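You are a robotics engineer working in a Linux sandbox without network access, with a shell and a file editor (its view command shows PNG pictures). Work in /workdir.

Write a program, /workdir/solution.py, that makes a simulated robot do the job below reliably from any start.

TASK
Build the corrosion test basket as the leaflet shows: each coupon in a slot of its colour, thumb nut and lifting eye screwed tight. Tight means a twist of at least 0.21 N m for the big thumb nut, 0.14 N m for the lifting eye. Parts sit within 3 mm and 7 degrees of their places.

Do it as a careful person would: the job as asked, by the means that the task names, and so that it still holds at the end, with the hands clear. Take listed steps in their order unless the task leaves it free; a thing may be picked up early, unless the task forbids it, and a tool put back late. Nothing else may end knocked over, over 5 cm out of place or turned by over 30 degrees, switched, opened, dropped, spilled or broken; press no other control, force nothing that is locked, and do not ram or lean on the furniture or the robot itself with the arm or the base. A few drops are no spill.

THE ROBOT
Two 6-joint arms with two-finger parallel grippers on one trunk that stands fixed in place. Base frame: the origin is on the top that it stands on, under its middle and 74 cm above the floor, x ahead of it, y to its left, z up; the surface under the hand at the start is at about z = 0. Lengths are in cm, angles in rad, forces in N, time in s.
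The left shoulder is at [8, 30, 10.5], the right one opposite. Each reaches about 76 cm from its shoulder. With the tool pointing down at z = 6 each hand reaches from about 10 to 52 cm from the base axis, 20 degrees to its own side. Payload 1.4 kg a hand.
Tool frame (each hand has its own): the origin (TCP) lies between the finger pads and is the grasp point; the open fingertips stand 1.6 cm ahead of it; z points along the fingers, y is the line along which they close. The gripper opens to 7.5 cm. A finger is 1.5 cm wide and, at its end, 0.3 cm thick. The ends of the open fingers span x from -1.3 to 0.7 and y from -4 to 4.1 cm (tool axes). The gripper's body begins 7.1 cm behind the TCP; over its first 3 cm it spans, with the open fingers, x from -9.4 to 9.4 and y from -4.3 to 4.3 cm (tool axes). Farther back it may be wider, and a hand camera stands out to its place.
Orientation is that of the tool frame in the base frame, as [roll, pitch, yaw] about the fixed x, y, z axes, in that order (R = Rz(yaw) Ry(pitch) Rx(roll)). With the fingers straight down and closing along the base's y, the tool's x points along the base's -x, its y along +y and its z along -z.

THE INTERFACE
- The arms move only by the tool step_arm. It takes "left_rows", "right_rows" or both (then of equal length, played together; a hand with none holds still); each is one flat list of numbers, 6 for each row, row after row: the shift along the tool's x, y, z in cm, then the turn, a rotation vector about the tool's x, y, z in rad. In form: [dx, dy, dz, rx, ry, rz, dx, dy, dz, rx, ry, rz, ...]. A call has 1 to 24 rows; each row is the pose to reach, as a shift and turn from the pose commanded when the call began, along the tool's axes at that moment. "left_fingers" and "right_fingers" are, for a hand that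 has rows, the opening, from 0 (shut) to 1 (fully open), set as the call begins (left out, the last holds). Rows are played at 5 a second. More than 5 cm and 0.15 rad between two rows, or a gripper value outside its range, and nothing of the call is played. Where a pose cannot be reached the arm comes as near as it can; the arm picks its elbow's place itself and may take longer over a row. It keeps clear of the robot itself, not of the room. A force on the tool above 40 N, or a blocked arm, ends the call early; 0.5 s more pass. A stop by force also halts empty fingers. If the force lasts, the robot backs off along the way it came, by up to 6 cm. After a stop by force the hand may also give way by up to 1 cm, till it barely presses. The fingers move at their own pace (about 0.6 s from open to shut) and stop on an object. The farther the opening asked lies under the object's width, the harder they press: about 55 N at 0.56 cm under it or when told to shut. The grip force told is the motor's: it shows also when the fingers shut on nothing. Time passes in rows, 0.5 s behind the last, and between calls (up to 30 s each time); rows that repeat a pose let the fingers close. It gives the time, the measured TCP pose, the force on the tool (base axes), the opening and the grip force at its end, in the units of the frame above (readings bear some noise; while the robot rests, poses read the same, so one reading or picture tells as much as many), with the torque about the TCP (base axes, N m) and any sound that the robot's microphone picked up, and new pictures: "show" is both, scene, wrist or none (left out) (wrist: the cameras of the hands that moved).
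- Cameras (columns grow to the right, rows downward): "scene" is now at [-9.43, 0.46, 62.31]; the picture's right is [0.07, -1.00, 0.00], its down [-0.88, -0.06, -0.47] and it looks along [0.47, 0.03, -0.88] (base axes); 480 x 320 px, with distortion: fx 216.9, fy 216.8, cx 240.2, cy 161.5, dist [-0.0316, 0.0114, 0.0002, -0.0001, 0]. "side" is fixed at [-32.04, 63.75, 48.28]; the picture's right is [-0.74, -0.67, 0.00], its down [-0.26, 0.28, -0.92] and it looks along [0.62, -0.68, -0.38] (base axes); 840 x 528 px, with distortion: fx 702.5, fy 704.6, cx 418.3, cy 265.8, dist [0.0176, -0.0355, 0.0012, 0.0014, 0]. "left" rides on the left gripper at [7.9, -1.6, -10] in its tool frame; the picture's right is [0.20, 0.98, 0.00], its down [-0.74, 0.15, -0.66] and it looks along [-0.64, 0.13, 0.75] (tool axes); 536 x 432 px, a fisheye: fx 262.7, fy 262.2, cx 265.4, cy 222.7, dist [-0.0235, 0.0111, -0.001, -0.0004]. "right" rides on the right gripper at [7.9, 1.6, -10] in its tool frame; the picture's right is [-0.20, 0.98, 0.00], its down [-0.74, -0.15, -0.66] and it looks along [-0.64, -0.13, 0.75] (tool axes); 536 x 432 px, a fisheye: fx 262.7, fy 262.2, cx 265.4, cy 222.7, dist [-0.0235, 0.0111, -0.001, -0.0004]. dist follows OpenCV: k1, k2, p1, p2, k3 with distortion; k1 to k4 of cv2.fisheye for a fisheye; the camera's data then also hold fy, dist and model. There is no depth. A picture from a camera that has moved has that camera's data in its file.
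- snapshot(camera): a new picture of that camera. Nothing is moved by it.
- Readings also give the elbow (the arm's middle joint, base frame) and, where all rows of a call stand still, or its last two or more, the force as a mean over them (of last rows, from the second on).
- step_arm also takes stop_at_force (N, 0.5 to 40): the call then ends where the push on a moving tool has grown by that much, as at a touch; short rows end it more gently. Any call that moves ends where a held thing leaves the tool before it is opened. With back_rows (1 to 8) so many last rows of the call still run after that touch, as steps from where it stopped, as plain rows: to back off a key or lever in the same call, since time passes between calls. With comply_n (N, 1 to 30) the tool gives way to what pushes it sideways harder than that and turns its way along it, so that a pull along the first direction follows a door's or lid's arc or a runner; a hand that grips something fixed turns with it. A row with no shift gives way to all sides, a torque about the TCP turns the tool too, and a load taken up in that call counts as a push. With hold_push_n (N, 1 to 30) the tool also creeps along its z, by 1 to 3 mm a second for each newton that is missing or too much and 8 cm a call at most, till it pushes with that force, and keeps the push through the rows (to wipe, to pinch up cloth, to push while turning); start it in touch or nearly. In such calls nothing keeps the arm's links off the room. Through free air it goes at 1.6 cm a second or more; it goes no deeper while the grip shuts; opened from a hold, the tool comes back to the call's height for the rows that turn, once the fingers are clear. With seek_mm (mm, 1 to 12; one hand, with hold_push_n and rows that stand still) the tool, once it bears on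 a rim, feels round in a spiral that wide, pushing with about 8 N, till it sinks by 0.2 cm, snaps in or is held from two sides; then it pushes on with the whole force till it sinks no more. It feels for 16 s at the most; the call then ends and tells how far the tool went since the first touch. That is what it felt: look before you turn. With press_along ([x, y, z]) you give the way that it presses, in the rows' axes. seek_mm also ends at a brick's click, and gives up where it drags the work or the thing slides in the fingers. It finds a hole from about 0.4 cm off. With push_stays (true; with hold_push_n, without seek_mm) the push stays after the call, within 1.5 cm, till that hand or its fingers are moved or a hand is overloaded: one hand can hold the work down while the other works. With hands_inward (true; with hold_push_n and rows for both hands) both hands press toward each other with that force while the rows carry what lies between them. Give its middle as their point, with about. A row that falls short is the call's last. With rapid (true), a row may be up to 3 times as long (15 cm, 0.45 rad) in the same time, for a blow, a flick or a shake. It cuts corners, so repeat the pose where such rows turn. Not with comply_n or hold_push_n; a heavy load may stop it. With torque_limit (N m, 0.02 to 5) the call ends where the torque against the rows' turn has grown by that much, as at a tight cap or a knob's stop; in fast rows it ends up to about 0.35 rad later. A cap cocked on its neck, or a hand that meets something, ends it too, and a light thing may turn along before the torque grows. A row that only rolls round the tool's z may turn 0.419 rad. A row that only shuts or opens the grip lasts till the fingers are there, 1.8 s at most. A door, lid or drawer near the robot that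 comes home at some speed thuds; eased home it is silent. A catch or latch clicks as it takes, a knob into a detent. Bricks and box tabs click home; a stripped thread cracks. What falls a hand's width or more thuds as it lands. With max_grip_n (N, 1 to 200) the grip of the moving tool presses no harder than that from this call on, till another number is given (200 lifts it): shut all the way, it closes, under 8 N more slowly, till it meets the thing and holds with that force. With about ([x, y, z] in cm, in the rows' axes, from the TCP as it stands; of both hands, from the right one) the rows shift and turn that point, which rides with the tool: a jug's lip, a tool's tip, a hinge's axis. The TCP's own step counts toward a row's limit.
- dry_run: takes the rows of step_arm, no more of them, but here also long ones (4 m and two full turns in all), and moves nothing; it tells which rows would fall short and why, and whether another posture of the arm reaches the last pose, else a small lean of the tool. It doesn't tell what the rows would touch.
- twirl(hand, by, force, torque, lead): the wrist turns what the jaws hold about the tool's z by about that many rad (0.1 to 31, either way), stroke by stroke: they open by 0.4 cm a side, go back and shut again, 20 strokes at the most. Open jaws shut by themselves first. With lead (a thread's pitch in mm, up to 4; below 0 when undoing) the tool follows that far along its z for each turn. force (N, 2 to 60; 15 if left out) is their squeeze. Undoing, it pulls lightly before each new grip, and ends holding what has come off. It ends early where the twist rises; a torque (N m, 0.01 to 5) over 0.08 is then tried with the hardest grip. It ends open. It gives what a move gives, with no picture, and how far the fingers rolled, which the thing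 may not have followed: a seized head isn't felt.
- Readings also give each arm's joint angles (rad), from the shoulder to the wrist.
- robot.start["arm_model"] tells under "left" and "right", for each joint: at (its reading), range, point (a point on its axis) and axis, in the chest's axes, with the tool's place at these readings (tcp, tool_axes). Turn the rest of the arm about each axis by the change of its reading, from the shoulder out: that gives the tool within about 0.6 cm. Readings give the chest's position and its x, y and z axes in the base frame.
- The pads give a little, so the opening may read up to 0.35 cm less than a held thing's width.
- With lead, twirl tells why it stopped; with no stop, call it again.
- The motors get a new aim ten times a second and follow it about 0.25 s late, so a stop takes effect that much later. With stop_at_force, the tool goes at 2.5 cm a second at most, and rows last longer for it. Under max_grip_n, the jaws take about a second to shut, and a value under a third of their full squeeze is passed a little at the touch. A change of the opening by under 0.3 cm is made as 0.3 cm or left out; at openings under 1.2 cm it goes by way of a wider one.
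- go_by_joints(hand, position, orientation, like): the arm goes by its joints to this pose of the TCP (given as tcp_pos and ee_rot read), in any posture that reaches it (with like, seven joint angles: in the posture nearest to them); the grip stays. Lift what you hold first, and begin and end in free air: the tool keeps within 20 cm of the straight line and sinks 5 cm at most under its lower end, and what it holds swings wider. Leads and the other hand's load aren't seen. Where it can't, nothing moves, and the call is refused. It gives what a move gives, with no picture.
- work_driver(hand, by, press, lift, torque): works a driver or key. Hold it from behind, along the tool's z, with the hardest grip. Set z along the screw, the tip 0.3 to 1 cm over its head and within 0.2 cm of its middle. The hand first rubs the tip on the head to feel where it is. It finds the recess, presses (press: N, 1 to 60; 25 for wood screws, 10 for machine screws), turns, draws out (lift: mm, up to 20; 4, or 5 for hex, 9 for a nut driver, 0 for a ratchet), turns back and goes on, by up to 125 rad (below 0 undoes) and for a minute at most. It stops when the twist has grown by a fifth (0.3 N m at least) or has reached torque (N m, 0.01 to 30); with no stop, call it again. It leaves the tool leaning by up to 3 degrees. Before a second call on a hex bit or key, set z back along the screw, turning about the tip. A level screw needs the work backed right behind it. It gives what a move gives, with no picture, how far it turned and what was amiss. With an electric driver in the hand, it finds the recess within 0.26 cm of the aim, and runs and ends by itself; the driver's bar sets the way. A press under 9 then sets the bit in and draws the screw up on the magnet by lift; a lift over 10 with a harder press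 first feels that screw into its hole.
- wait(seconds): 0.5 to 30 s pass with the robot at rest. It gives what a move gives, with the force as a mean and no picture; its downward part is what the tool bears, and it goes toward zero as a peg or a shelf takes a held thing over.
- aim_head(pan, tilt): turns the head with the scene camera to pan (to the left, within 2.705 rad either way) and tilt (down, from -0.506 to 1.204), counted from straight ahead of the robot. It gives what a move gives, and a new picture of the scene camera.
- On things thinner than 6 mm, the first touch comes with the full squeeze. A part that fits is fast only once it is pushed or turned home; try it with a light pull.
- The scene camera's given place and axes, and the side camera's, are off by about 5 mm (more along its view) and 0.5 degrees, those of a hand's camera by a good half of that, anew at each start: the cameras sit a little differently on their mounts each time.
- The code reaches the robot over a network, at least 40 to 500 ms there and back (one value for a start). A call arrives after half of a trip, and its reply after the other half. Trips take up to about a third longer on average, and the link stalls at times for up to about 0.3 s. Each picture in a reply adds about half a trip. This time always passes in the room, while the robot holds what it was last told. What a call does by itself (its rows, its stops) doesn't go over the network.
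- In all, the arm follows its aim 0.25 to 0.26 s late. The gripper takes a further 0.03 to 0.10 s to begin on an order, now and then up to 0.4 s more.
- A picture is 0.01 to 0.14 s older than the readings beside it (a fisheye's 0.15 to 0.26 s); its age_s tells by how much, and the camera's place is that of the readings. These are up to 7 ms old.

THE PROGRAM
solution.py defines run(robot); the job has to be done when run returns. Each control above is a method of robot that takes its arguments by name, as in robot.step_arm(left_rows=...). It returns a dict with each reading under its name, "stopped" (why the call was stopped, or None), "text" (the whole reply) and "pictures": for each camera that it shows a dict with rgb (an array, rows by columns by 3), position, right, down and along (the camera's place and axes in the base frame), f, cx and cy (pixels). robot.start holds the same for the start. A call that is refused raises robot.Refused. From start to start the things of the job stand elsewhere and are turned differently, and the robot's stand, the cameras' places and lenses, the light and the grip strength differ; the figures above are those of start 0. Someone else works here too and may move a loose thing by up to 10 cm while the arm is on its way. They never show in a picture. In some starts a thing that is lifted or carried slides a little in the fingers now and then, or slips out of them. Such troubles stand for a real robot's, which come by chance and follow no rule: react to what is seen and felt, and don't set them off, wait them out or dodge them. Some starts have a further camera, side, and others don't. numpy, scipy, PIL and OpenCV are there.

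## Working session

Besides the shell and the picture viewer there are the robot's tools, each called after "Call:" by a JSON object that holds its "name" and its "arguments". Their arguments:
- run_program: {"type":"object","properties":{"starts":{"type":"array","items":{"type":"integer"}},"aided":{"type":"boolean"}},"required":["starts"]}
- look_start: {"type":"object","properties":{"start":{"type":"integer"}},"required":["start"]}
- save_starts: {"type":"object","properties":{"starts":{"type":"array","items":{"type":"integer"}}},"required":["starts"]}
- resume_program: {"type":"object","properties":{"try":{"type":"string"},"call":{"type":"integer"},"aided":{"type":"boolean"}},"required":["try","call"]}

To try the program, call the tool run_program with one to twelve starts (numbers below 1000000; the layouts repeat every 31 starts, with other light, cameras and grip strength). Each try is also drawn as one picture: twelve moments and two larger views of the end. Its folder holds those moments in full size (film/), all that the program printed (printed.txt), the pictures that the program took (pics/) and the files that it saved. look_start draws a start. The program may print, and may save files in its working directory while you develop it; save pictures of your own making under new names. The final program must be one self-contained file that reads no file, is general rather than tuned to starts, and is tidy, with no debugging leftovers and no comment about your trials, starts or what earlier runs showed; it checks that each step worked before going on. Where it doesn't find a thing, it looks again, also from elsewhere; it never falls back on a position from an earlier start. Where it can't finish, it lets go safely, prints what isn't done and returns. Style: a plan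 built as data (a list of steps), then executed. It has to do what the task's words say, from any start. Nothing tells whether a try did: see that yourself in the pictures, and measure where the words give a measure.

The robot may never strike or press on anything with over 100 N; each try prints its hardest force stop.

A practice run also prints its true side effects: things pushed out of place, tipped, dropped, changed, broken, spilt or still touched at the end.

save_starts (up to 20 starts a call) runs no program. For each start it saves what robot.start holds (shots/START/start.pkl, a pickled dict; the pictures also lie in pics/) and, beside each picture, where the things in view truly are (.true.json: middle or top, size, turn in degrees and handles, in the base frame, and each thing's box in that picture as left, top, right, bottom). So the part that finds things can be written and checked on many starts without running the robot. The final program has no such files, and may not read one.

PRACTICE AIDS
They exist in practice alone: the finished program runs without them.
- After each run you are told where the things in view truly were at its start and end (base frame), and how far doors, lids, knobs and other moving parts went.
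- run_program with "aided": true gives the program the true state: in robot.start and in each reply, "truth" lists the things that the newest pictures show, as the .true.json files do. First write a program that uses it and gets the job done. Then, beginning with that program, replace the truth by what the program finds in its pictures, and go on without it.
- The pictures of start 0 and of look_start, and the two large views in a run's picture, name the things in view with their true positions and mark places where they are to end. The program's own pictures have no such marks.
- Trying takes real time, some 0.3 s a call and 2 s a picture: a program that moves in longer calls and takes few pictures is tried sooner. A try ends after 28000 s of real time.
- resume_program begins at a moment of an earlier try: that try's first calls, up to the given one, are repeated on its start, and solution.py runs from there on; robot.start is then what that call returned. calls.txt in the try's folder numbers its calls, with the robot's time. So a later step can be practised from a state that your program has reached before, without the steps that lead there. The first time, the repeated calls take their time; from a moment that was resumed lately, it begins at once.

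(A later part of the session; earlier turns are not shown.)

```bash
cd /workdir && ls && wc -l src/* && cat tools/build.sh
```

```text
dev
pics
runs
scratch
shots
solution.py
src
start0
tools
    79 src/a_geom.py
    83 src/b_kin.py
   162 src/c_vision.py
    65 src/d_fit.py
   261 src/e1_parts.py
   121 src/e2_survey.py
    75 src/e3_fallen.py
   201 src/f_arm.py
   173 src/g_bench.py
   329 src/h_plan.py
   205 src/i_sight.py
   401 src/j_skills.py
    45 src/k_job.py
  2200 total
#!/bin/bash
# build.sh [dev files...]
cd /workdir; cat src/*.py > solution.py
if [ $# -gt 0 ]; then cat dev/harness.py "$@" >> solution.py; fi
python3 -c "import ast;ast.parse(open('/workdir/solution.py').read())"
```

```bash
cd /workdir && cat src/a_geom.py src/b_kin.py src/c_vision.py
```

```text
import cv2
import numpy as np
from scipy.spatial import ConvexHull
from scipy.spatial.transform import Rotation

# ---------------------------------------------------------------- geometry
# Lengths are in cm, angles in rad; a pose is a 4 x 4 matrix.

PI = np.pi
DEG = PI / 180
UP = np.array([0.0, 0.0, 1.0])


def pose(xyz=(0, 0, 0), rotvec=(0, 0, 0)):
    T = np.eye(4)
    T[:3, :3] = cv2.Rodrigues(np.array(rotvec, float))[0]
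    T[:3, 3] = xyz
    return T


def at(x, y, z=0.0, yaw=0.0):
    return pose((x, y, z), (0, 0, yaw))


def inv(T):
    out = np.eye(4)
    out[:3, :3] = T[:3, :3].T
    out[:3, 3] = -T[:3, :3].T @ T[:3, 3]
    return out


def apply(T, points):
    return np.asarray(points, float) @ T[:3, :3].T + T[:3, 3]


def twist(T):
    """Shift and rotation vector of a pose; the inverse of pose()."""
    return np.r_[T[:3, 3], Rotation.from_matrix(T[:3, :3]).as_rotvec()]


def moved(T, shift):
    return pose(shift) @ T


def between(A, B, share):
    step = twist(inv(A) @ B) * share
    return A @ pose(step[:3], step[3:])


def yaw_of(T):
    return np.arctan2(T[1, 0], T[0, 0])


def tilt_of(T):
    return np.arccos(np.clip(T[2, 2], -1, 1))


def wrap(angle, period=2 * PI):
    return (angle + period / 2) % period - period / 2


def polar(radius, angle, z=0.0):
    return np.array([radius * np.cos(angle), radius * np.sin(angle), z])


def norm(v):
    return float(np.linalg.norm(v))


def turned(T, centre, angle):
    """The pose T turned about the upright line through centre."""
    return at(*centre[:2], 0, angle) @ at(*-centre[:2]) @ T


def tool(xyz, yaw, lean=0.0):
    """Tool pose with its camera looking toward yaw and its fingers leaning that way from straight down."""
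    return at(*xyz, yaw) @ pose(rotvec=(0, PI - lean, 0))


# ---------------------------------------------------------------- the arms' build
# Joint angles here: turn, shoulder, elbow, wrist pitch, wrist swing, roll.

SHOULDERS = {"left": np.array([6.0, 30.0, 10.5]), "right": np.array([6.0, -30.0, 10.5])}
UPPER_ARM, FOREARM, FOREARM_BEND, WRIST = 26.4, np.hypot(24.5, 6.0), np.arctan2(6.0, 24.5), 7.4
WRIST_TO_TCP = np.array([4.4, 0.0, 16.63])
POINT_DOWN = np.diag([-1.0, 1.0, -1.0])
JOINT_LOW = np.array([-2.4, -1.0, 0.5, -1.536, -1.45, -2.059])
JOINT_HIGH = np.array([2.4, 2.0, 3.0, 1.536, 1.45, 2.059])
JOINT_LEVERS = np.array([45, 45, 40, 25, 20, 14])


def forward(side, q):
    """Tool pose of joint angles q, or a stack of poses of a stack of angles."""
    turn, shoulder, elbow, wrist, swing, roll = np.asarray(q, float).T
    pitch = shoulder + elbow + wrist - PI
    fore = shoulder + elbow - FOREARM_BEND
    out = 2 + UPPER_ARM * np.sin(shoulder) + FOREARM * np.sin(fore) - WRIST * np.sin(pitch)
    up = UPPER_ARM * np.cos(shoulder) + FOREARM * np.cos(fore) - WRIST * np.cos(pitch)
    R = Rotation.from_euler("ZYX", np.stack([turn, pitch, swing], -1)).as_matrix()
    R = R @ Rotation.from_rotvec(roll[..., None] * UP).as_matrix() @ POINT_DOWN
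    T = np.zeros(R.shape[:-2] + (4, 4))
    T[..., :3, :3], T[..., 3, 3] = R, 1
    T[..., :3, 3] = SHOULDERS[side] + np.stack([out * np.cos(turn), out * np.sin(turn), up], -1) + R @ WRIST_TO_TCP
    return T


def inverse(side, T):
    """Joint angles of a tool pose or a stack of them, limits aside. Beyond its length the arm is stretched out."""
    x, y, z = np.moveaxis(T[..., :3, 3] - T[..., :3, :3] @ WRIST_TO_TCP - SHOULDERS[side], -1, 0)
    turn = np.arctan2(y, x)
    M, c, s = T[..., :3, :3] @ POINT_DOWN, np.cos(turn)[..., None], np.sin(turn)[..., None]
    ahead, aside = c * M[..., 0, :] + s * M[..., 1, :], c * M[..., 1, :] - s * M[..., 0, :]
    pitch, roll = np.arctan2(ahead[..., 2], M[..., 2, 2]), np.arctan2(aside[..., 0], aside[..., 1])
    swing = np.arcsin(np.clip(-aside[..., 2], -1, 1))
    out, up = np.hypot(x, y) - 2 + WRIST * np.sin(pitch), z + WRIST * np.cos(pitch)
    span = np.hypot(out, up)
    corner = lambda a, b, opposite: np.arccos(np.clip((a * a + b * b - opposite ** 2) / (2 * a * b), -1, 1))
    shoulder = np.arctan2(out, up) - corner(UPPER_ARM, span, FOREARM)
    elbow = PI + FOREARM_BEND - corner(UPPER_ARM, FOREARM, span)
    return np.stack([turn, shoulder, elbow, PI + pitch - shoulder - elbow, swing, roll], -1)


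def heading(side, place):
    """The direction from a shoulder to a place."""
    return np.arctan2(place[1] - SHOULDERS[side][1], place[0] - SHOULDERS[side][0])


def gravity_torques(q):
    """Rough weight moments (N m) about the shoulder, the elbow and the wrist."""
    upper = UPPER_ARM * np.sin(q[..., 1])
    fore = FOREARM * np.sin(q[..., 1] + q[..., 2] - FOREARM_BEND)
    hand = 10 * np.sin(q[..., 1] + q[..., 2] + q[..., 3])
    return 0.098 * np.stack([3.2 * upper + 1.95 * fore + hand, 1.95 * fore + hand, hand], -1)


# One finger, with y counted from its pad: the outline that its camera sees, its convex pieces, and balls that fill it.
FINGER_OUTLINE = np.array([[0.647, 2.097, -4.467], [0.648, 0.753, -1.238], [0.654, 0.271, 1.449],
                           [0.616, 0.02, 1.51], [-0.588, -0.033, 1.341], [-4.179, 0.164, -2.624]])
FINGER_KNEE = [(0.68, 0.05, -1.3), (0.68, 0.78, -1.3), (-3.1, 0.05, -1.3), (-3.1, 0.6, -1.3)]
FINGER_PIECES = [FINGER_KNEE + [(0.68, 0, 1.55), (-0.5, 0, 1.55), (0.68, 0.28, 1.55), (-0.5, 0.28, 1.55)],
                 FINGER_KNEE + [(0.9, 0.3, -7.2), (0.8, 2.9, -6), (0.9, 2.8, -7.2), (-9, 0.3, -6), (-9, 1.5, -6)]]
FINGER_BALLS = np.array(
    [(0.5, 0.14, 1.42, 0.18), (-0.3, 0.14, 1.42, 0.18), (0.4, 0.22, 0.7, 0.26), (-0.9, 0.22, 0.7, 0.24)]
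    + [(x, 0.28, -0.1, 0.3) for x in (0.4, -0.6, -1.6)] + [(x, 0.38, -1.2, 0.4) for x in (0.3, -0.6, -1.6, -2.6)]
    + [(x, 0.6, -2.3, 0.6) for x in (0.1, -1.1, -2.3, -3.4)] + [(x, 0.9, -3.7, 0.85) for x in (-0.1, -1.7, -3.3, -4.8)]
    + [(x, 1.35, -5.6, 1.3) for x in (-0.5, -2.5, -4.5)] + [(x, 0.9, -5.5, 0.9) for x in (-6.4, -8, -9.6)])
# The rail, the motors, the camera's stalk and the camera of the right hand.
BODY_BALLS = np.array(
    [(x, y, -8.3, 1.25) for x in (-0.4, -2.6, -5.4, -8.2) for y in (-3.8, -1.9, 0, 1.9, 3.8)]
    + [(-4.4, 0, z, 3.3) for z in (-11.5, -14.5, -17.5)] + [(-4.4, 0, -22, 4.5)]
    + [(x, 0.6 + 0.12 * x, -12.4 + 0.12 * x, 0.7) for x in (-0.5, 1, 2.5, 4, 5.5)] + [(8.6, 1.75, -10.9, 1.9)])


def finger_balls(gap):
    finger = FINGER_BALLS + [0, gap / 2, 0, 0]
    return np.r_[finger, finger * [1, -1, 1, 1]]


def hand_balls(side, gap):
    return np.r_[finger_balls(gap), BODY_BALLS * [1, 1 if side == "right" else -1, 1, 1]]


# ---------------------------------------------------------------- pictures

GREY, RED, BLUE = (1 / 3, 1 / 3, 1 / 3), (1, 0, 0), (0, 0, 1)


class View:
    """A picture with its lens and the camera's pose in the base frame."""

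    def __init__(self, picture):
        self.rgb = np.asarray(picture["rgb"], np.float32)
        self.focal = np.array([picture["f"], picture.get("fy", picture["f"])])
        self.centre = np.array([picture["cx"], picture["cy"]])
        self.fisheye = picture.get("model") == "fisheye"
        self.k = np.array(picture.get("dist", [0] * 5), float)
        self.pose = np.eye(4)
        axes = np.stack([picture[name] for name in ("right", "down", "along")], 1)
        self.pose[:3, :3] = Rotation.from_matrix(axes).as_matrix()
        self.pose[:3, 3] = picture["position"]

    def pixels(self, points):
        """Pixels of points given in the camera's axes."""
        xy, z, k = points[..., :2], points[..., 2], self.k
        r = np.maximum(np.linalg.norm(xy, axis=-1), 1e-9)
        if self.fisheye:
            a = np.arctan2(r, z)
            a2 = a * a
            bent = a * (1 + a2 * (k[0] + a2 * (k[1] + a2 * (k[2] + a2 * k[3]))))
        else:
            a = np.minimum(r / np.maximum(z, 1e-3), 3)
            bent = a * (1 + a * a * (k[0] + a * a * k[1]))
        return xy * (bent / r)[..., None] * self.focal + self.centre

    def project(self, points):
        return self.pixels(apply(inv(self.pose), points))

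    def inside(self, uv, border=3):
        rows, cols = self.rgb.shape[:2]
        ok = (uv[..., 0] > border) & (uv[..., 0] < cols - 1 - border)
        ok &= (uv[..., 1] > border) & (uv[..., 1] < rows - 1 - border)
        if self.fisheye:
            ok &= np.linalg.norm(uv - self.centre, axis=-1) < 1.02 * self.focal[0] - border
        return ok

    def sample(self, uv):
        uv = uv.astype(np.float32)
        flat = uv if uv.ndim == 3 else uv[None]
        got = cv2.remap(self.rgb, flat[..., 0], flat[..., 1], cv2.INTER_CUBIC, borderMode=cv2.BORDER_REPLICATE)
        return got if uv.ndim == 3 else got[0]


# An edge is a row: its point, its direction (the shape lies to the left, as the camera sees it),
# the colour mix in which the shape is the brighter side, and 1 where either side may be brighter.

def edge_rows(points, directions, mix):
    either = mix is None
    return np.c_[points, directions, np.tile([*(GREY if either else mix), either], (len(points), 1))]


def dark(mix):
    return tuple(-m for m in mix)


def ring(centre, radius, mix=None, count=24, span=(0, 2 * PI)):
    a = span[0] + (np.arange(count) + 0.5) / count * (span[1] - span[0])
    c, s, o = np.cos(a), np.sin(a), np.zeros(count)
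    return edge_rows(np.asarray(centre) + radius * np.c_[c, s, o], np.c_[-s, c, o], mix)


def line(a, b, mix=None, count=6, trim=0.12):
    a, b = np.asarray(a, float), np.asarray(b, float)
    length = norm(b - a)
    along = np.linspace(trim, length - trim, count) if count > 1 else np.array([length / 2])
    way = (b - a) / length
    return edge_rows(a + along[:, None] * way, np.tile(way, (count, 1)), mix)


def flanks(eye, centre, radius, low, high, mix=None, count=8):
    """The two outlines of an upright cylinder seen from eye."""
    to_eye = eye[:2] - centre[:2]
    if norm(to_eye) < 1.3 * radius:
        return np.zeros((0, 10))
    facing, half = np.arctan2(to_eye[1], to_eye[0]), np.arccos(radius / norm(to_eye))
    right, left = (np.r_[centre[:2], 0] + polar(radius, facing + s * half) for s in (1, -1))
    return np.r_[line(right + low * UP, right + high * UP, mix, count),
                 line(left + high * UP, left + low * UP, mix, count)]


def near_arc(eye, centre, radius, mix=None, count=16, share=0.9, far=False):
    """The part of a level circle that faces the eye (or faces away)."""
    to_eye = eye[:2] - np.asarray(centre)[:2]
    if norm(to_eye) < 1.15 * radius:
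        return ring(centre, radius, mix, count) if far else np.zeros((0, 10))
    facing, half = np.arctan2(to_eye[1], to_eye[0]), np.arccos(radius / norm(to_eye))
    if far:
        facing, half = facing + PI, PI - half
    return ring(centre, radius, mix, count, (facing - share * half, facing + share * half))


def placed(T, edges):
    out = edges.copy()
    out[:, :3] = apply(T, edges[:, :3])
    out[:, 3:6] = edges[:, 3:6] @ T[:3, :3].T
    return out


# A solid is convex: rows (normal, offset) of the planes that bound it.

def prism(radius, low, high, x=0.0, y=0.0, sides=16):
    normals = np.array([polar(1, 2 * PI * i / sides) for i in range(sides)])
    return np.r_[np.c_[normals, normals @ [x, y, 0] + radius], [[0, 0, 1, high], [0, 0, -1, -low]]]


def block(low, high):
    return np.r_[np.c_[np.eye(3), high], np.c_[-np.eye(3), -np.asarray(low, float)]]


def solid_at(T, solid):
    normals = solid[:, :3] @ T[:3, :3].T
    return np.c_[normals, solid[:, 3] + normals @ T[:3, 3]]


def hidden(eye, points, solids, margin):
    """Which points lie behind one of the solids, each grown by margin."""
    rays, out = points - eye, np.zeros(len(points), bool)
    for solid in solids:
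        slope = rays @ solid[:, :3].T
        slope[np.abs(slope) < 1e-9] = 1e-9
        hit = (solid[:, 3] + margin - solid[:, :3] @ eye) / slope
        enter = np.where(slope < 0, hit, 0).max(1)
        leave = np.where(slope > 0, hit, 1).min(1)
        out |= np.maximum(enter, 0) < np.minimum(leave, 1)
    return out


GLOW = 0.13  # pixels by which the bright side of an edge spreads
SLOPE_KERNEL = np.array([[-0.03, -0.14, -0.33, -0.30, 0, 0.30, 0.33, 0.14, 0.03]], np.float32)


def find_edges(view, edges, reach):
    """Looks across each edge (in camera axes) for a step in the picture.

    Returns the edge's pixel, its outward normal, the step's offset along that normal, and the step's height."""
    uv = view.pixels(edges[:, :3])
    along = view.pixels(edges[:, :3] + 0.01 * edges[:, 3:6]) - uv
    along /= np.maximum(np.linalg.norm(along, axis=1, keepdims=True), 1e-9)
    normal = np.c_[-along[:, 1], along[:, 0]]
    offsets = np.arange(-np.ceil(reach) - 2.5, np.ceil(reach) + 2.6, 0.5)
    across = uv[:, None] + offsets[:, None] * normal[:, None]
    colours = sum(view.sample(across + side * along[:, None]) for side in (-0.8, 0, 0.8)) / 3
    slopes = -cv2.filter2D(colours, -1, SLOPE_KERNEL, borderType=cv2.BORDER_REPLICATE)
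    height = np.where(edges[:, 9:] > 0, np.sqrt((slopes ** 2).mean(2)), np.einsum("nkc,nc->nk", slopes, edges[:, 6:9]))
    left, middle, right = height[:, :-2], height[:, 1:-1], height[:, 2:]
    offsets = offsets[1:-1]
    merit = np.where((middle >= left) & (middle > right) & (np.abs(offsets) <= reach), np.maximum(middle, 0), 0)
    merit = np.sqrt(merit) * np.exp(-0.5 * (offsets / reach) ** 2)
    rows, best = np.arange(len(uv)), merit.argmax(1)
    a, b, c = left[rows, best], middle[rows, best], right[rows, best]
    offset = offsets[best] + 0.25 * np.clip((c - a) / np.maximum(2 * b - a - c, 1e-6), -1, 1)
    offset -= GLOW * np.sign(slopes[rows, best + 1].sum(1))
    return uv, normal, offset, np.where((merit[rows, best] > 0) & view.inside(uv), b, 0)
```

```bash
cd /workdir && cat src/d_fit.py src/e1_parts.py
```

```text
def visible_edges(view, model, T, screens):
    """The model's edges at pose T that no screen (a solid in the base frame) hides, in the model's own axes."""
    edges = model(apply(inv(T), view.pose[:3, 3]))
    points = apply(T, edges[:, :3])
    return edges[view.inside(view.project(points)) & ~hidden(view.pose[:3, 3], points, screens, 0.12)]


def search(view, model, guesses, span, step, screens=(), plane=np.eye(3)[:2]):
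    """Slides the model from each guess over a grid in the plane of two axes. Returns the pose where most edges match."""
    smooth = cv2.GaussianBlur(view.rgb, (0, 0), 1.3)
    slope_u, slope_v = (cv2.Sobel(smooth, -1, *order, scale=1 / 8) for order in ((1, 0), (0, 1)))
    grid = np.arange(-round(span / step), round(span / step) + 1) * step
    shifts = np.array([(x, y) for x in grid for y in grid if np.hypot(x, y) <= span + step / 2]) @ plane
    to_camera, best = inv(view.pose), (guesses[0], 0.0)
    for guess in guesses:
        edges = placed(to_camera @ guess, visible_edges(view, model, guess, screens))
        if len(edges) < 8:
            continue
        points = edges[:, :3] + (shifts @ to_camera[:3, :3].T)[:, None]
        uv = view.pixels(points)
        along = view.pixels(edges[:, :3] + 0.01 * edges[:, 3:6]) - view.pixels(edges[:, :3])
        along /= np.maximum(np.linalg.norm(along, axis=1, keepdims=True), 1e-9)
        u, v = uv[..., 0].astype(np.float32), uv[..., 1].astype(np.float32)
        du, dv = cv2.remap(slope_u, u, v, cv2.INTER_LINEAR), cv2.remap(slope_v, u, v, cv2.INTER_LINEAR)
        inward = du * along[:, 1:] - dv * along[:, :1]
        askew = np.sqrt(((du * along[:, :1] + dv * along[:, 1:]) ** 2).mean(2))
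        height = np.where(edges[:, 9] > 0, np.sqrt((inward ** 2).mean(2)), (inward * edges[:, 6:9]).sum(2))
        score = (height / (np.abs(height) + 2 * askew + 3) * view.inside(uv)).sum(1)
        if score.max() > best[1]:
            best = moved(guess, shifts[score.argmax()]), score.max()
    return best[0]


class Fit:
    """A model's pose after fitting, how well the picture fixes it, and the share of its edges that were found."""

    def __init__(self, T, information, share, count):
        self.pose, self.information, self.share, self.count = T, information, share, count


def fit(view, model, guess, spread, screens=(), reaches=(4, 3, 2, 1.5, 1.5), least_step=5.0, prior=None):
    """Moves the model onto the picture's edges; spread is how far it may lie off the prior, in its own axes."""
    T, to_camera = guess, inv(view.pose)
    prior = guess if prior is None else prior
    stiffness = np.diag(1 / np.square(spread))
    for reach in reaches:
        edges = visible_edges(view, model, T, screens)
        if len(edges) < 6:
            return Fit(T, np.zeros((6, 6)), 0.0, 0)
        uv, normal, offset, height = find_edges(view, placed(to_camera @ T, edges), reach)
        nudged = [apply(to_camera @ T @ pose(d[:3], d[3:]), edges[:, :3]) for d in np.eye(6) * 1e-4]
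        J = np.stack([((view.pixels(p) - uv) * normal).sum(1) for p in nudged], 1) / 1e-4
        trust = np.where(height > least_step, height / (height + 3 * least_step), 0) / 0.35 ** 2
        pull = stiffness @ twist(inv(T) @ prior)
        d, scale = np.zeros(6), reach / 2
        for _ in range(5):
            weight = trust / (1 + ((offset - J @ d) / scale) ** 2) ** 2
            information = J.T @ (weight[:, None] * J)
            d = np.linalg.solve(information + stiffness, J.T @ (weight * offset) + pull)
            scale = max(0.85 * scale, reach / 3)
        T = T @ pose(d[:3], d[3:])
    found = (trust > 0) & (np.abs(offset - J @ d) < 0.6)
    return Fit(T, information, float(found.mean()), int(found.sum()))


# ---------------------------------------------------------------- the parts
# Each part has its origin in the middle of its underside, z up.

REDDER, BLUER, PALER = (0.7, -0.7, 0), (-0.7, 0, 0.7), (1.2, 0, -0.9)
AXIS = np.zeros(3)
ROD_TOP = 14.8
SLOT_RADIUS, HOLE_RADIUS, PIN = 3.6, 4.6, polar(4.2, -PI / 2)
HOLE_ANGLES = (90 * DEG, 210 * DEG, 330 * DEG)
EYE_RING = 3.03


def finger_edges(gap):
    edges = []
    for side in (1, -1):
        corners = (FINGER_OUTLINE + [0, gap / 2, 0]) * [1, side, 1]
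        for i, (count, trim) in enumerate(((8, 0.4), (7, 0.3), (1, 0), (3, 0.25), (10, 0.4))):
            edges.append(line(corners[i], corners[i + 1], None, count, trim))
    return np.concatenate(edges)


def hand_solids(gap):
    hulls = [ConvexHull((np.array(piece) + [0, gap / 2, 0]) * [1, side, 1]).equations * [1, 1, 1, -1]
             for piece in FINGER_PIECES for side in (1, -1)]
    return hulls + [block((-10, -6, -20), (1.2, 6, -6.6))]


def unhidden(eye, edges, *solids):
    edges = np.concatenate(edges)
    return edges[~hidden(eye, edges[:, :3], solids, 0.0)]


def rod_edges(eye):
    return np.r_[flanks(eye, AXIS, 0.4, 1.8, 11.5, None, 16), flanks(eye, AXIS, 0.365, 12.0, ROD_TOP - 0.1, None, 10),
                 near_arc(eye, (0, 0, ROD_TOP), 0.34, None, 4, 0.55, far=True)]


def foot_edges(eye):
    pin = [flanks(eye, PIN, 0.28, 1.5, 3.0, REDDER, 4), near_arc(eye, PIN + 1.5 * UP, 0.28, REDDER, 3, 0.6),
           near_arc(eye, PIN + 3.0 * UP, 0.26, REDDER, 4, 0.6, far=True)]
    plate = unhidden(eye, [ring((0, 0, 1.5), 5.985, RED, 60)] + pin, prism(0.55, 1.6, ROD_TOP))
    return np.r_[plate, rod_edges(eye)]


def carrier_marks():
    z, inner, outer, half = 1.82, 2.446, 4.76, 0.73
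    mark = np.concatenate(
        [line((inner, -half, z), (outer, -half, z), dark(BLUE)), line((outer, half, z), (inner, half, z), dark(BLUE))]
        + [line((x, a, z), (x, b, z), dark(BLUE), 1) for x, a, b in
           ((outer, -half, -0.3), (outer, 0.3, half), (inner, half, 0.3), (inner, -0.3, -half))])
    return np.concatenate([placed(at(0, 0, 0, i * PI / 3), mark) for i in range(6)]
                          + [ring(polar(HOLE_RADIUS, a, z), 0.894, dark(GREY), 16) for a in HOLE_ANGLES]
                          + [ring(PIN + z * UP, 0.755, REDDER, 20), ring((0, 0, 1.8), 5.6, RED, 48)])


CARRIER_MARKS = carrier_marks()


def carrier_edges(eye):
    return np.r_[unhidden(eye, [CARRIER_MARKS], prism(1.3, 1.8, 3.65)), ring((0, 0, 3.6), 0.45, dark(GREY), 12)]


def keeper_edges(eye):
    """From low down it is not seen against the bench, and its holes do not show."""
    low = eye[2] < 0.6 * norm(eye[:2])
    plate = [ring((0, 0, 0.8), 5.6, None if low else RED, 48)]
    if low:
        hub = [flanks(eye, AXIS, 1.19, 0.9, 2.4, None, 8), near_arc(eye, 0.8 * UP, 1.19, None, 12)]
    else:
        plate += [ring(polar(HOLE_RADIUS, a, 0.8), 0.4, dark(GREY), 12) for a in HOLE_ANGLES]
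        hub = [ring((0, 0, 2.4), 0.45, dark(GREY), 12), near_arc(eye, (0, 0, 2.4), 1.19, GREY, 6)]
    return np.concatenate([unhidden(eye, plate, prism(1.3, 0.8, 2.45))] + hub)


def tube_edges(eye, radius, height, mix, bore):
    return np.r_[flanks(eye, AXIS, radius, 0, height, mix, max(1, int(2.5 * height))),
                 near_arc(eye, 0.04 * UP, radius, mix, 10), near_arc(eye, height * UP, radius, mix, 14, far=True),
                 near_arc(eye, height * UP, radius, GREY, 10), ring(height * UP, bore, dark(GREY), 10)]


def sleeve_edges(eye):
    return tube_edges(eye, 0.89, 3.98, BLUER, 0.47)


def nut_edges(eye):
    return tube_edges(eye, 1.57, 1.29, dark(BLUE), 0.425)


def washer_edges(eye):
    return np.r_[ring(0.5 * UP, 1.24, GREY, 24), ring(0.5 * UP, 0.5, dark(GREY), 12)]


def guard_edges(eye):
    return np.r_[flanks(eye, AXIS, 0.5, 0.15, 7.0, None, 14), near_arc(eye, 0.05 * UP, 0.45, None, 5, 0.6),
                 near_arc(eye, 7.05 * UP, 0.5, GREY, 5), near_arc(eye, 8.05 * UP, 0.15, None, 1, 0.1, far=True)]


def coupon_edges(eye):
    """The edges of the coupon's outline."""
    half, centre = np.array([0.99, 0.145, 3.5]), 3.5 * UP
    facing = lambda axis, sign: sign * (eye - centre)[axis] > half[axis]
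    edges = []
    for along, a, b in ((0, 1, 2), (1, 2, 0), (2, 0, 1)):
        for sa in (1, -1):
            for sb in (1, -1):
                if facing(a, sa) != facing(b, sb):
                    middle, run = centre.copy(), np.eye(3)[along] * half[along]
                    middle[[a, b]] += sa * half[a], sb * half[b]
                    edges.append(line(middle - run, middle + run, None, (8, 6, 14)[along], (0.2, 0.1, 0.2)[along]))
    return np.concatenate(edges)


def eye_edges(eye):
    """The collar's outline, and the ring's: a hoop of round bar in the xz plane."""
    a = np.arange(28) * 2 * PI / 28
    radial, along = np.c_[np.cos(a), 0 * a, np.sin(a)], np.c_[-np.sin(a), 0 * a, np.cos(a)]
    core = EYE_RING * UP + 1.22 * radial
    outward = np.cross(along, eye - core)
    outward /= np.linalg.norm(outward, axis=1, keepdims=True)
    hoop = np.r_[edge_rows(core + 0.33 * outward, along, PALER), edge_rows(core - 0.33 * outward, -along, PALER)]
    face = block((-1.5, -0.35, 1.6), (1.5, 0.35, 2.4))
    collar = [flanks(eye, AXIS, 1.0, 0, 1.6, PALER, 6), near_arc(eye, AXIS, 1.0, PALER, 10, far=eye[2] < 0)]
    if eye[2] < 0:
        collar[1][:, 3:6] *= -1
    return np.r_[unhidden(eye, [hoop], prism(1.15, -0.1, 1.9)), unhidden(eye, collar, face)]


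def rack_edges(eye):
    corners = [(-12.8, -5.5, 1.8), (12.8, -5.5, 1.8), (12.8, 5.5, 1.8), (-12.8, 5.5, 1.8)]
    return np.concatenate([line(corners[i], corners[(i + 1) % 4], RED, count, 0.4)
                           for i, count in enumerate((40, 20, 40, 20))])


def cylinder(radius, low, high, x=0.0, y=0.0):
    """A block of a part's shape: middle x and y, half length, half width, corner radius, bottom and top."""
    return x, y, 0, 0, radius, low, high


def slab(half_length, half_width, low, high):
    return 0, 0, half_length, half_width, 0, low, high


KINDS = {
    "foot": (foot_edges, [cylinder(6, 0, 1.5), cylinder(0.3, 1.5, 3, *PIN[:2]), cylinder(0.4, 1.5, ROD_TOP)]),
    "carrier": (carrier_edges, [cylinder(5.6, 0, 1.8), cylinder(1.2, 1.8, 3.6)]),
    "sleeve": (sleeve_edges, [cylinder(0.9, 0, 4)]),
    "coupon": (coupon_edges, [slab(1, 0.15, 0, 7)]),
    "guard": (guard_edges, [cylinder(0.5, 0, 7.1), cylinder(0.3, 7.1, 8.1)]),
    "keeper": (keeper_edges, [cylinder(5.6, 0, 0.8), cylinder(1.2, 0.8, 2.4)]),
    "washer": (washer_edges, [cylinder(1.25, 0, 0.5)]),
    "nut": (nut_edges, [cylinder(1.6, 0, 1.3)]),
    "eye": (eye_edges, [cylinder(1.05, 0, 1.8), slab(1.55, 0.35, 1.8, 4.6)]),
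    "rack": (rack_edges, [slab(12.8, 5.5, 0, 1.8)]),
}
# How a part can rest on a level top: the height of its middle, the tilt of its axis, and its roll about that axis.
RESTS = {
    "sleeve": [(2.0, 0, 0), (0.9, PI / 2, 0)],
    "coupon": [(0.15, PI / 2, 0), (1.0, PI / 2, PI / 2)],
    "guard": [(0.5, PI / 2, 0)],
    "washer": [(0.25, 0, 0)],
    "nut": [(0.65, 0, 0)],
    "eye": [(0.89, 103 * DEG, 0)],
}
REVERSIBLE = ("sleeve", "coupon")


def lain(kind, places):
    """The pose of a part whose middle, yaw, tilt and roll are given, or a stack of such poses."""
    places = np.asarray(places, float)
    T = np.zeros(places.shape[:-1] + (4, 4))
    T[..., :3, :3], T[..., 3, 3] = Rotation.from_euler("ZXZ", places[..., 3:]).as_matrix(), 1
    T[..., :3, 3] = places[..., :3] - KINDS[kind][1][-1][-1] / 2 * T[..., :3, 2]
    return T


def at_rest(kind, T):
    """The poses in which a part can rest on the bench at the place T, the usual one first."""
    return [T @ lain(kind, (0, 0, height, 0, tilt, roll)) for height, tilt, roll in RESTS.get(kind, ())] or [T]


def corners(x, y, half_x, half_y, radius, low, high, yaw=0.0, margin=0.0):
    rim = np.array([polar(1, (i + 0.5) * PI / 8) for i in range(16)])
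    rim = rim * (radius + margin) + np.sign(rim) * [half_x, half_y, 0]
    return apply(at(x, y, 0, yaw), np.r_[rim + low * UP, rim + (high + margin) * UP])


def distances(points, blocks):
    """Distance from each point to each block; a block's row is followed by its yaw."""
    x, y, half_x, half_y, radius, low, high, yaw = blocks.T
    dx, dy, z = points[..., 0, None] - x, points[..., 1, None] - y, points[..., 2, None]
    u, v = np.abs(dx * np.cos(yaw) + dy * np.sin(yaw)) - half_x, np.abs(dy * np.cos(yaw) - dx * np.sin(yaw)) - half_y
    level = np.hypot(np.maximum(u, 0), np.maximum(v, 0)) + np.minimum(np.maximum(u, v), 0) - radius
    upright = np.maximum(low - z, z - high)
    return np.hypot(np.maximum(level, 0), np.maximum(upright, 0)) + np.minimum(np.maximum(level, upright), 0)


class Thing:
    """A part or the rack. Its pose is kept relative to what bears it: another thing, a hand, or the bench (None).

    posture is the way it rests on the bench: its pose relative to the place under its middle.
    origin and target, each a relative pose and a bearer, tell where a hand took it and is to put it."""

    def __init__(self, name, kind, local, bearer=None):
        self.name, self.kind, self.local, self.bearer = name, kind, local, bearer
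        self.edges, self.shape = KINDS[kind]
        self.sighted, self.posture = False, np.eye(4)
        self.origin = self.target = None

    @property
    def held(self):
        return self.bearer is not None and not isinstance(self.bearer, Thing)

    @property
    def pose(self):
        return self.local if self.bearer is None else self.bearer.pose @ self.local

    @property
    def grounded(self):
        """Its pose without the error in the height at which it was seen on the bench."""
        return self.pose if self.bearer else moved(self.pose, -(self.pose @ inv(self.posture))[2, 3] * UP)

    @property
    def middle(self):
        return apply(self.pose, (self.shape[-1][-1] if self.kind != "foot" else 2) / 2 * UP)

    @property
    def lying(self):
        return tilt_of(self.pose) > 0.3

    @property
    def root(self):
        return self.bearer.root if isinstance(self.bearer, Thing) else self

    def reverse(self):
        """Takes its other end for its top."""
        turn = pose(self.shape[-1][-1] * UP, (0, PI, 0))
        self.local, self.posture = self.local @ turn, self.posture @ turn

    def solids(self, T):
        return [solid_at(T, prism(r, low, high, x, y) if r else block((-hx, -hy, low), (hx, hy, high)))
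                for x, y, hx, hy, r, low, high in self.shape]

    def blocks(self):
        T = self.pose
        if self.lying:
            balls = self.balls()
            return [(*cylinder(r, z - r, z + r, x, y), 0) for (x, y, z), r in zip(apply(T, balls[:, :3]), 1.2 * balls[:, 3])]
        return [(*apply(T, (x, y, 0))[:2], hx, hy, r, low + T[2, 3], high + T[2, 3], yaw_of(T))
                for x, y, hx, hy, r, low, high in self.shape]

    def balls(self):
        """Balls along the rims of its blocks, in its own axes."""
        balls = []
        for x, y, hx, hy, r, low, high in self.shape:
            size = min(max(hy, r), (high - low) / 2, 0.9)
            count = 1 if r <= size else int(4 * r) + 2
            plan = [polar(r - size, 2 * PI * i / count) for i in range(count)] if r else [(hx - size, 0, 0), (size - hx, 0, 0)]
            for z in np.linspace(low + size, high - size, int((high - low - 2 * size) / 1.2 + 1.8)):
                balls += [(x + px, y + py, z, size) for px, py, _ in plan]
        return np.array(balls)
```

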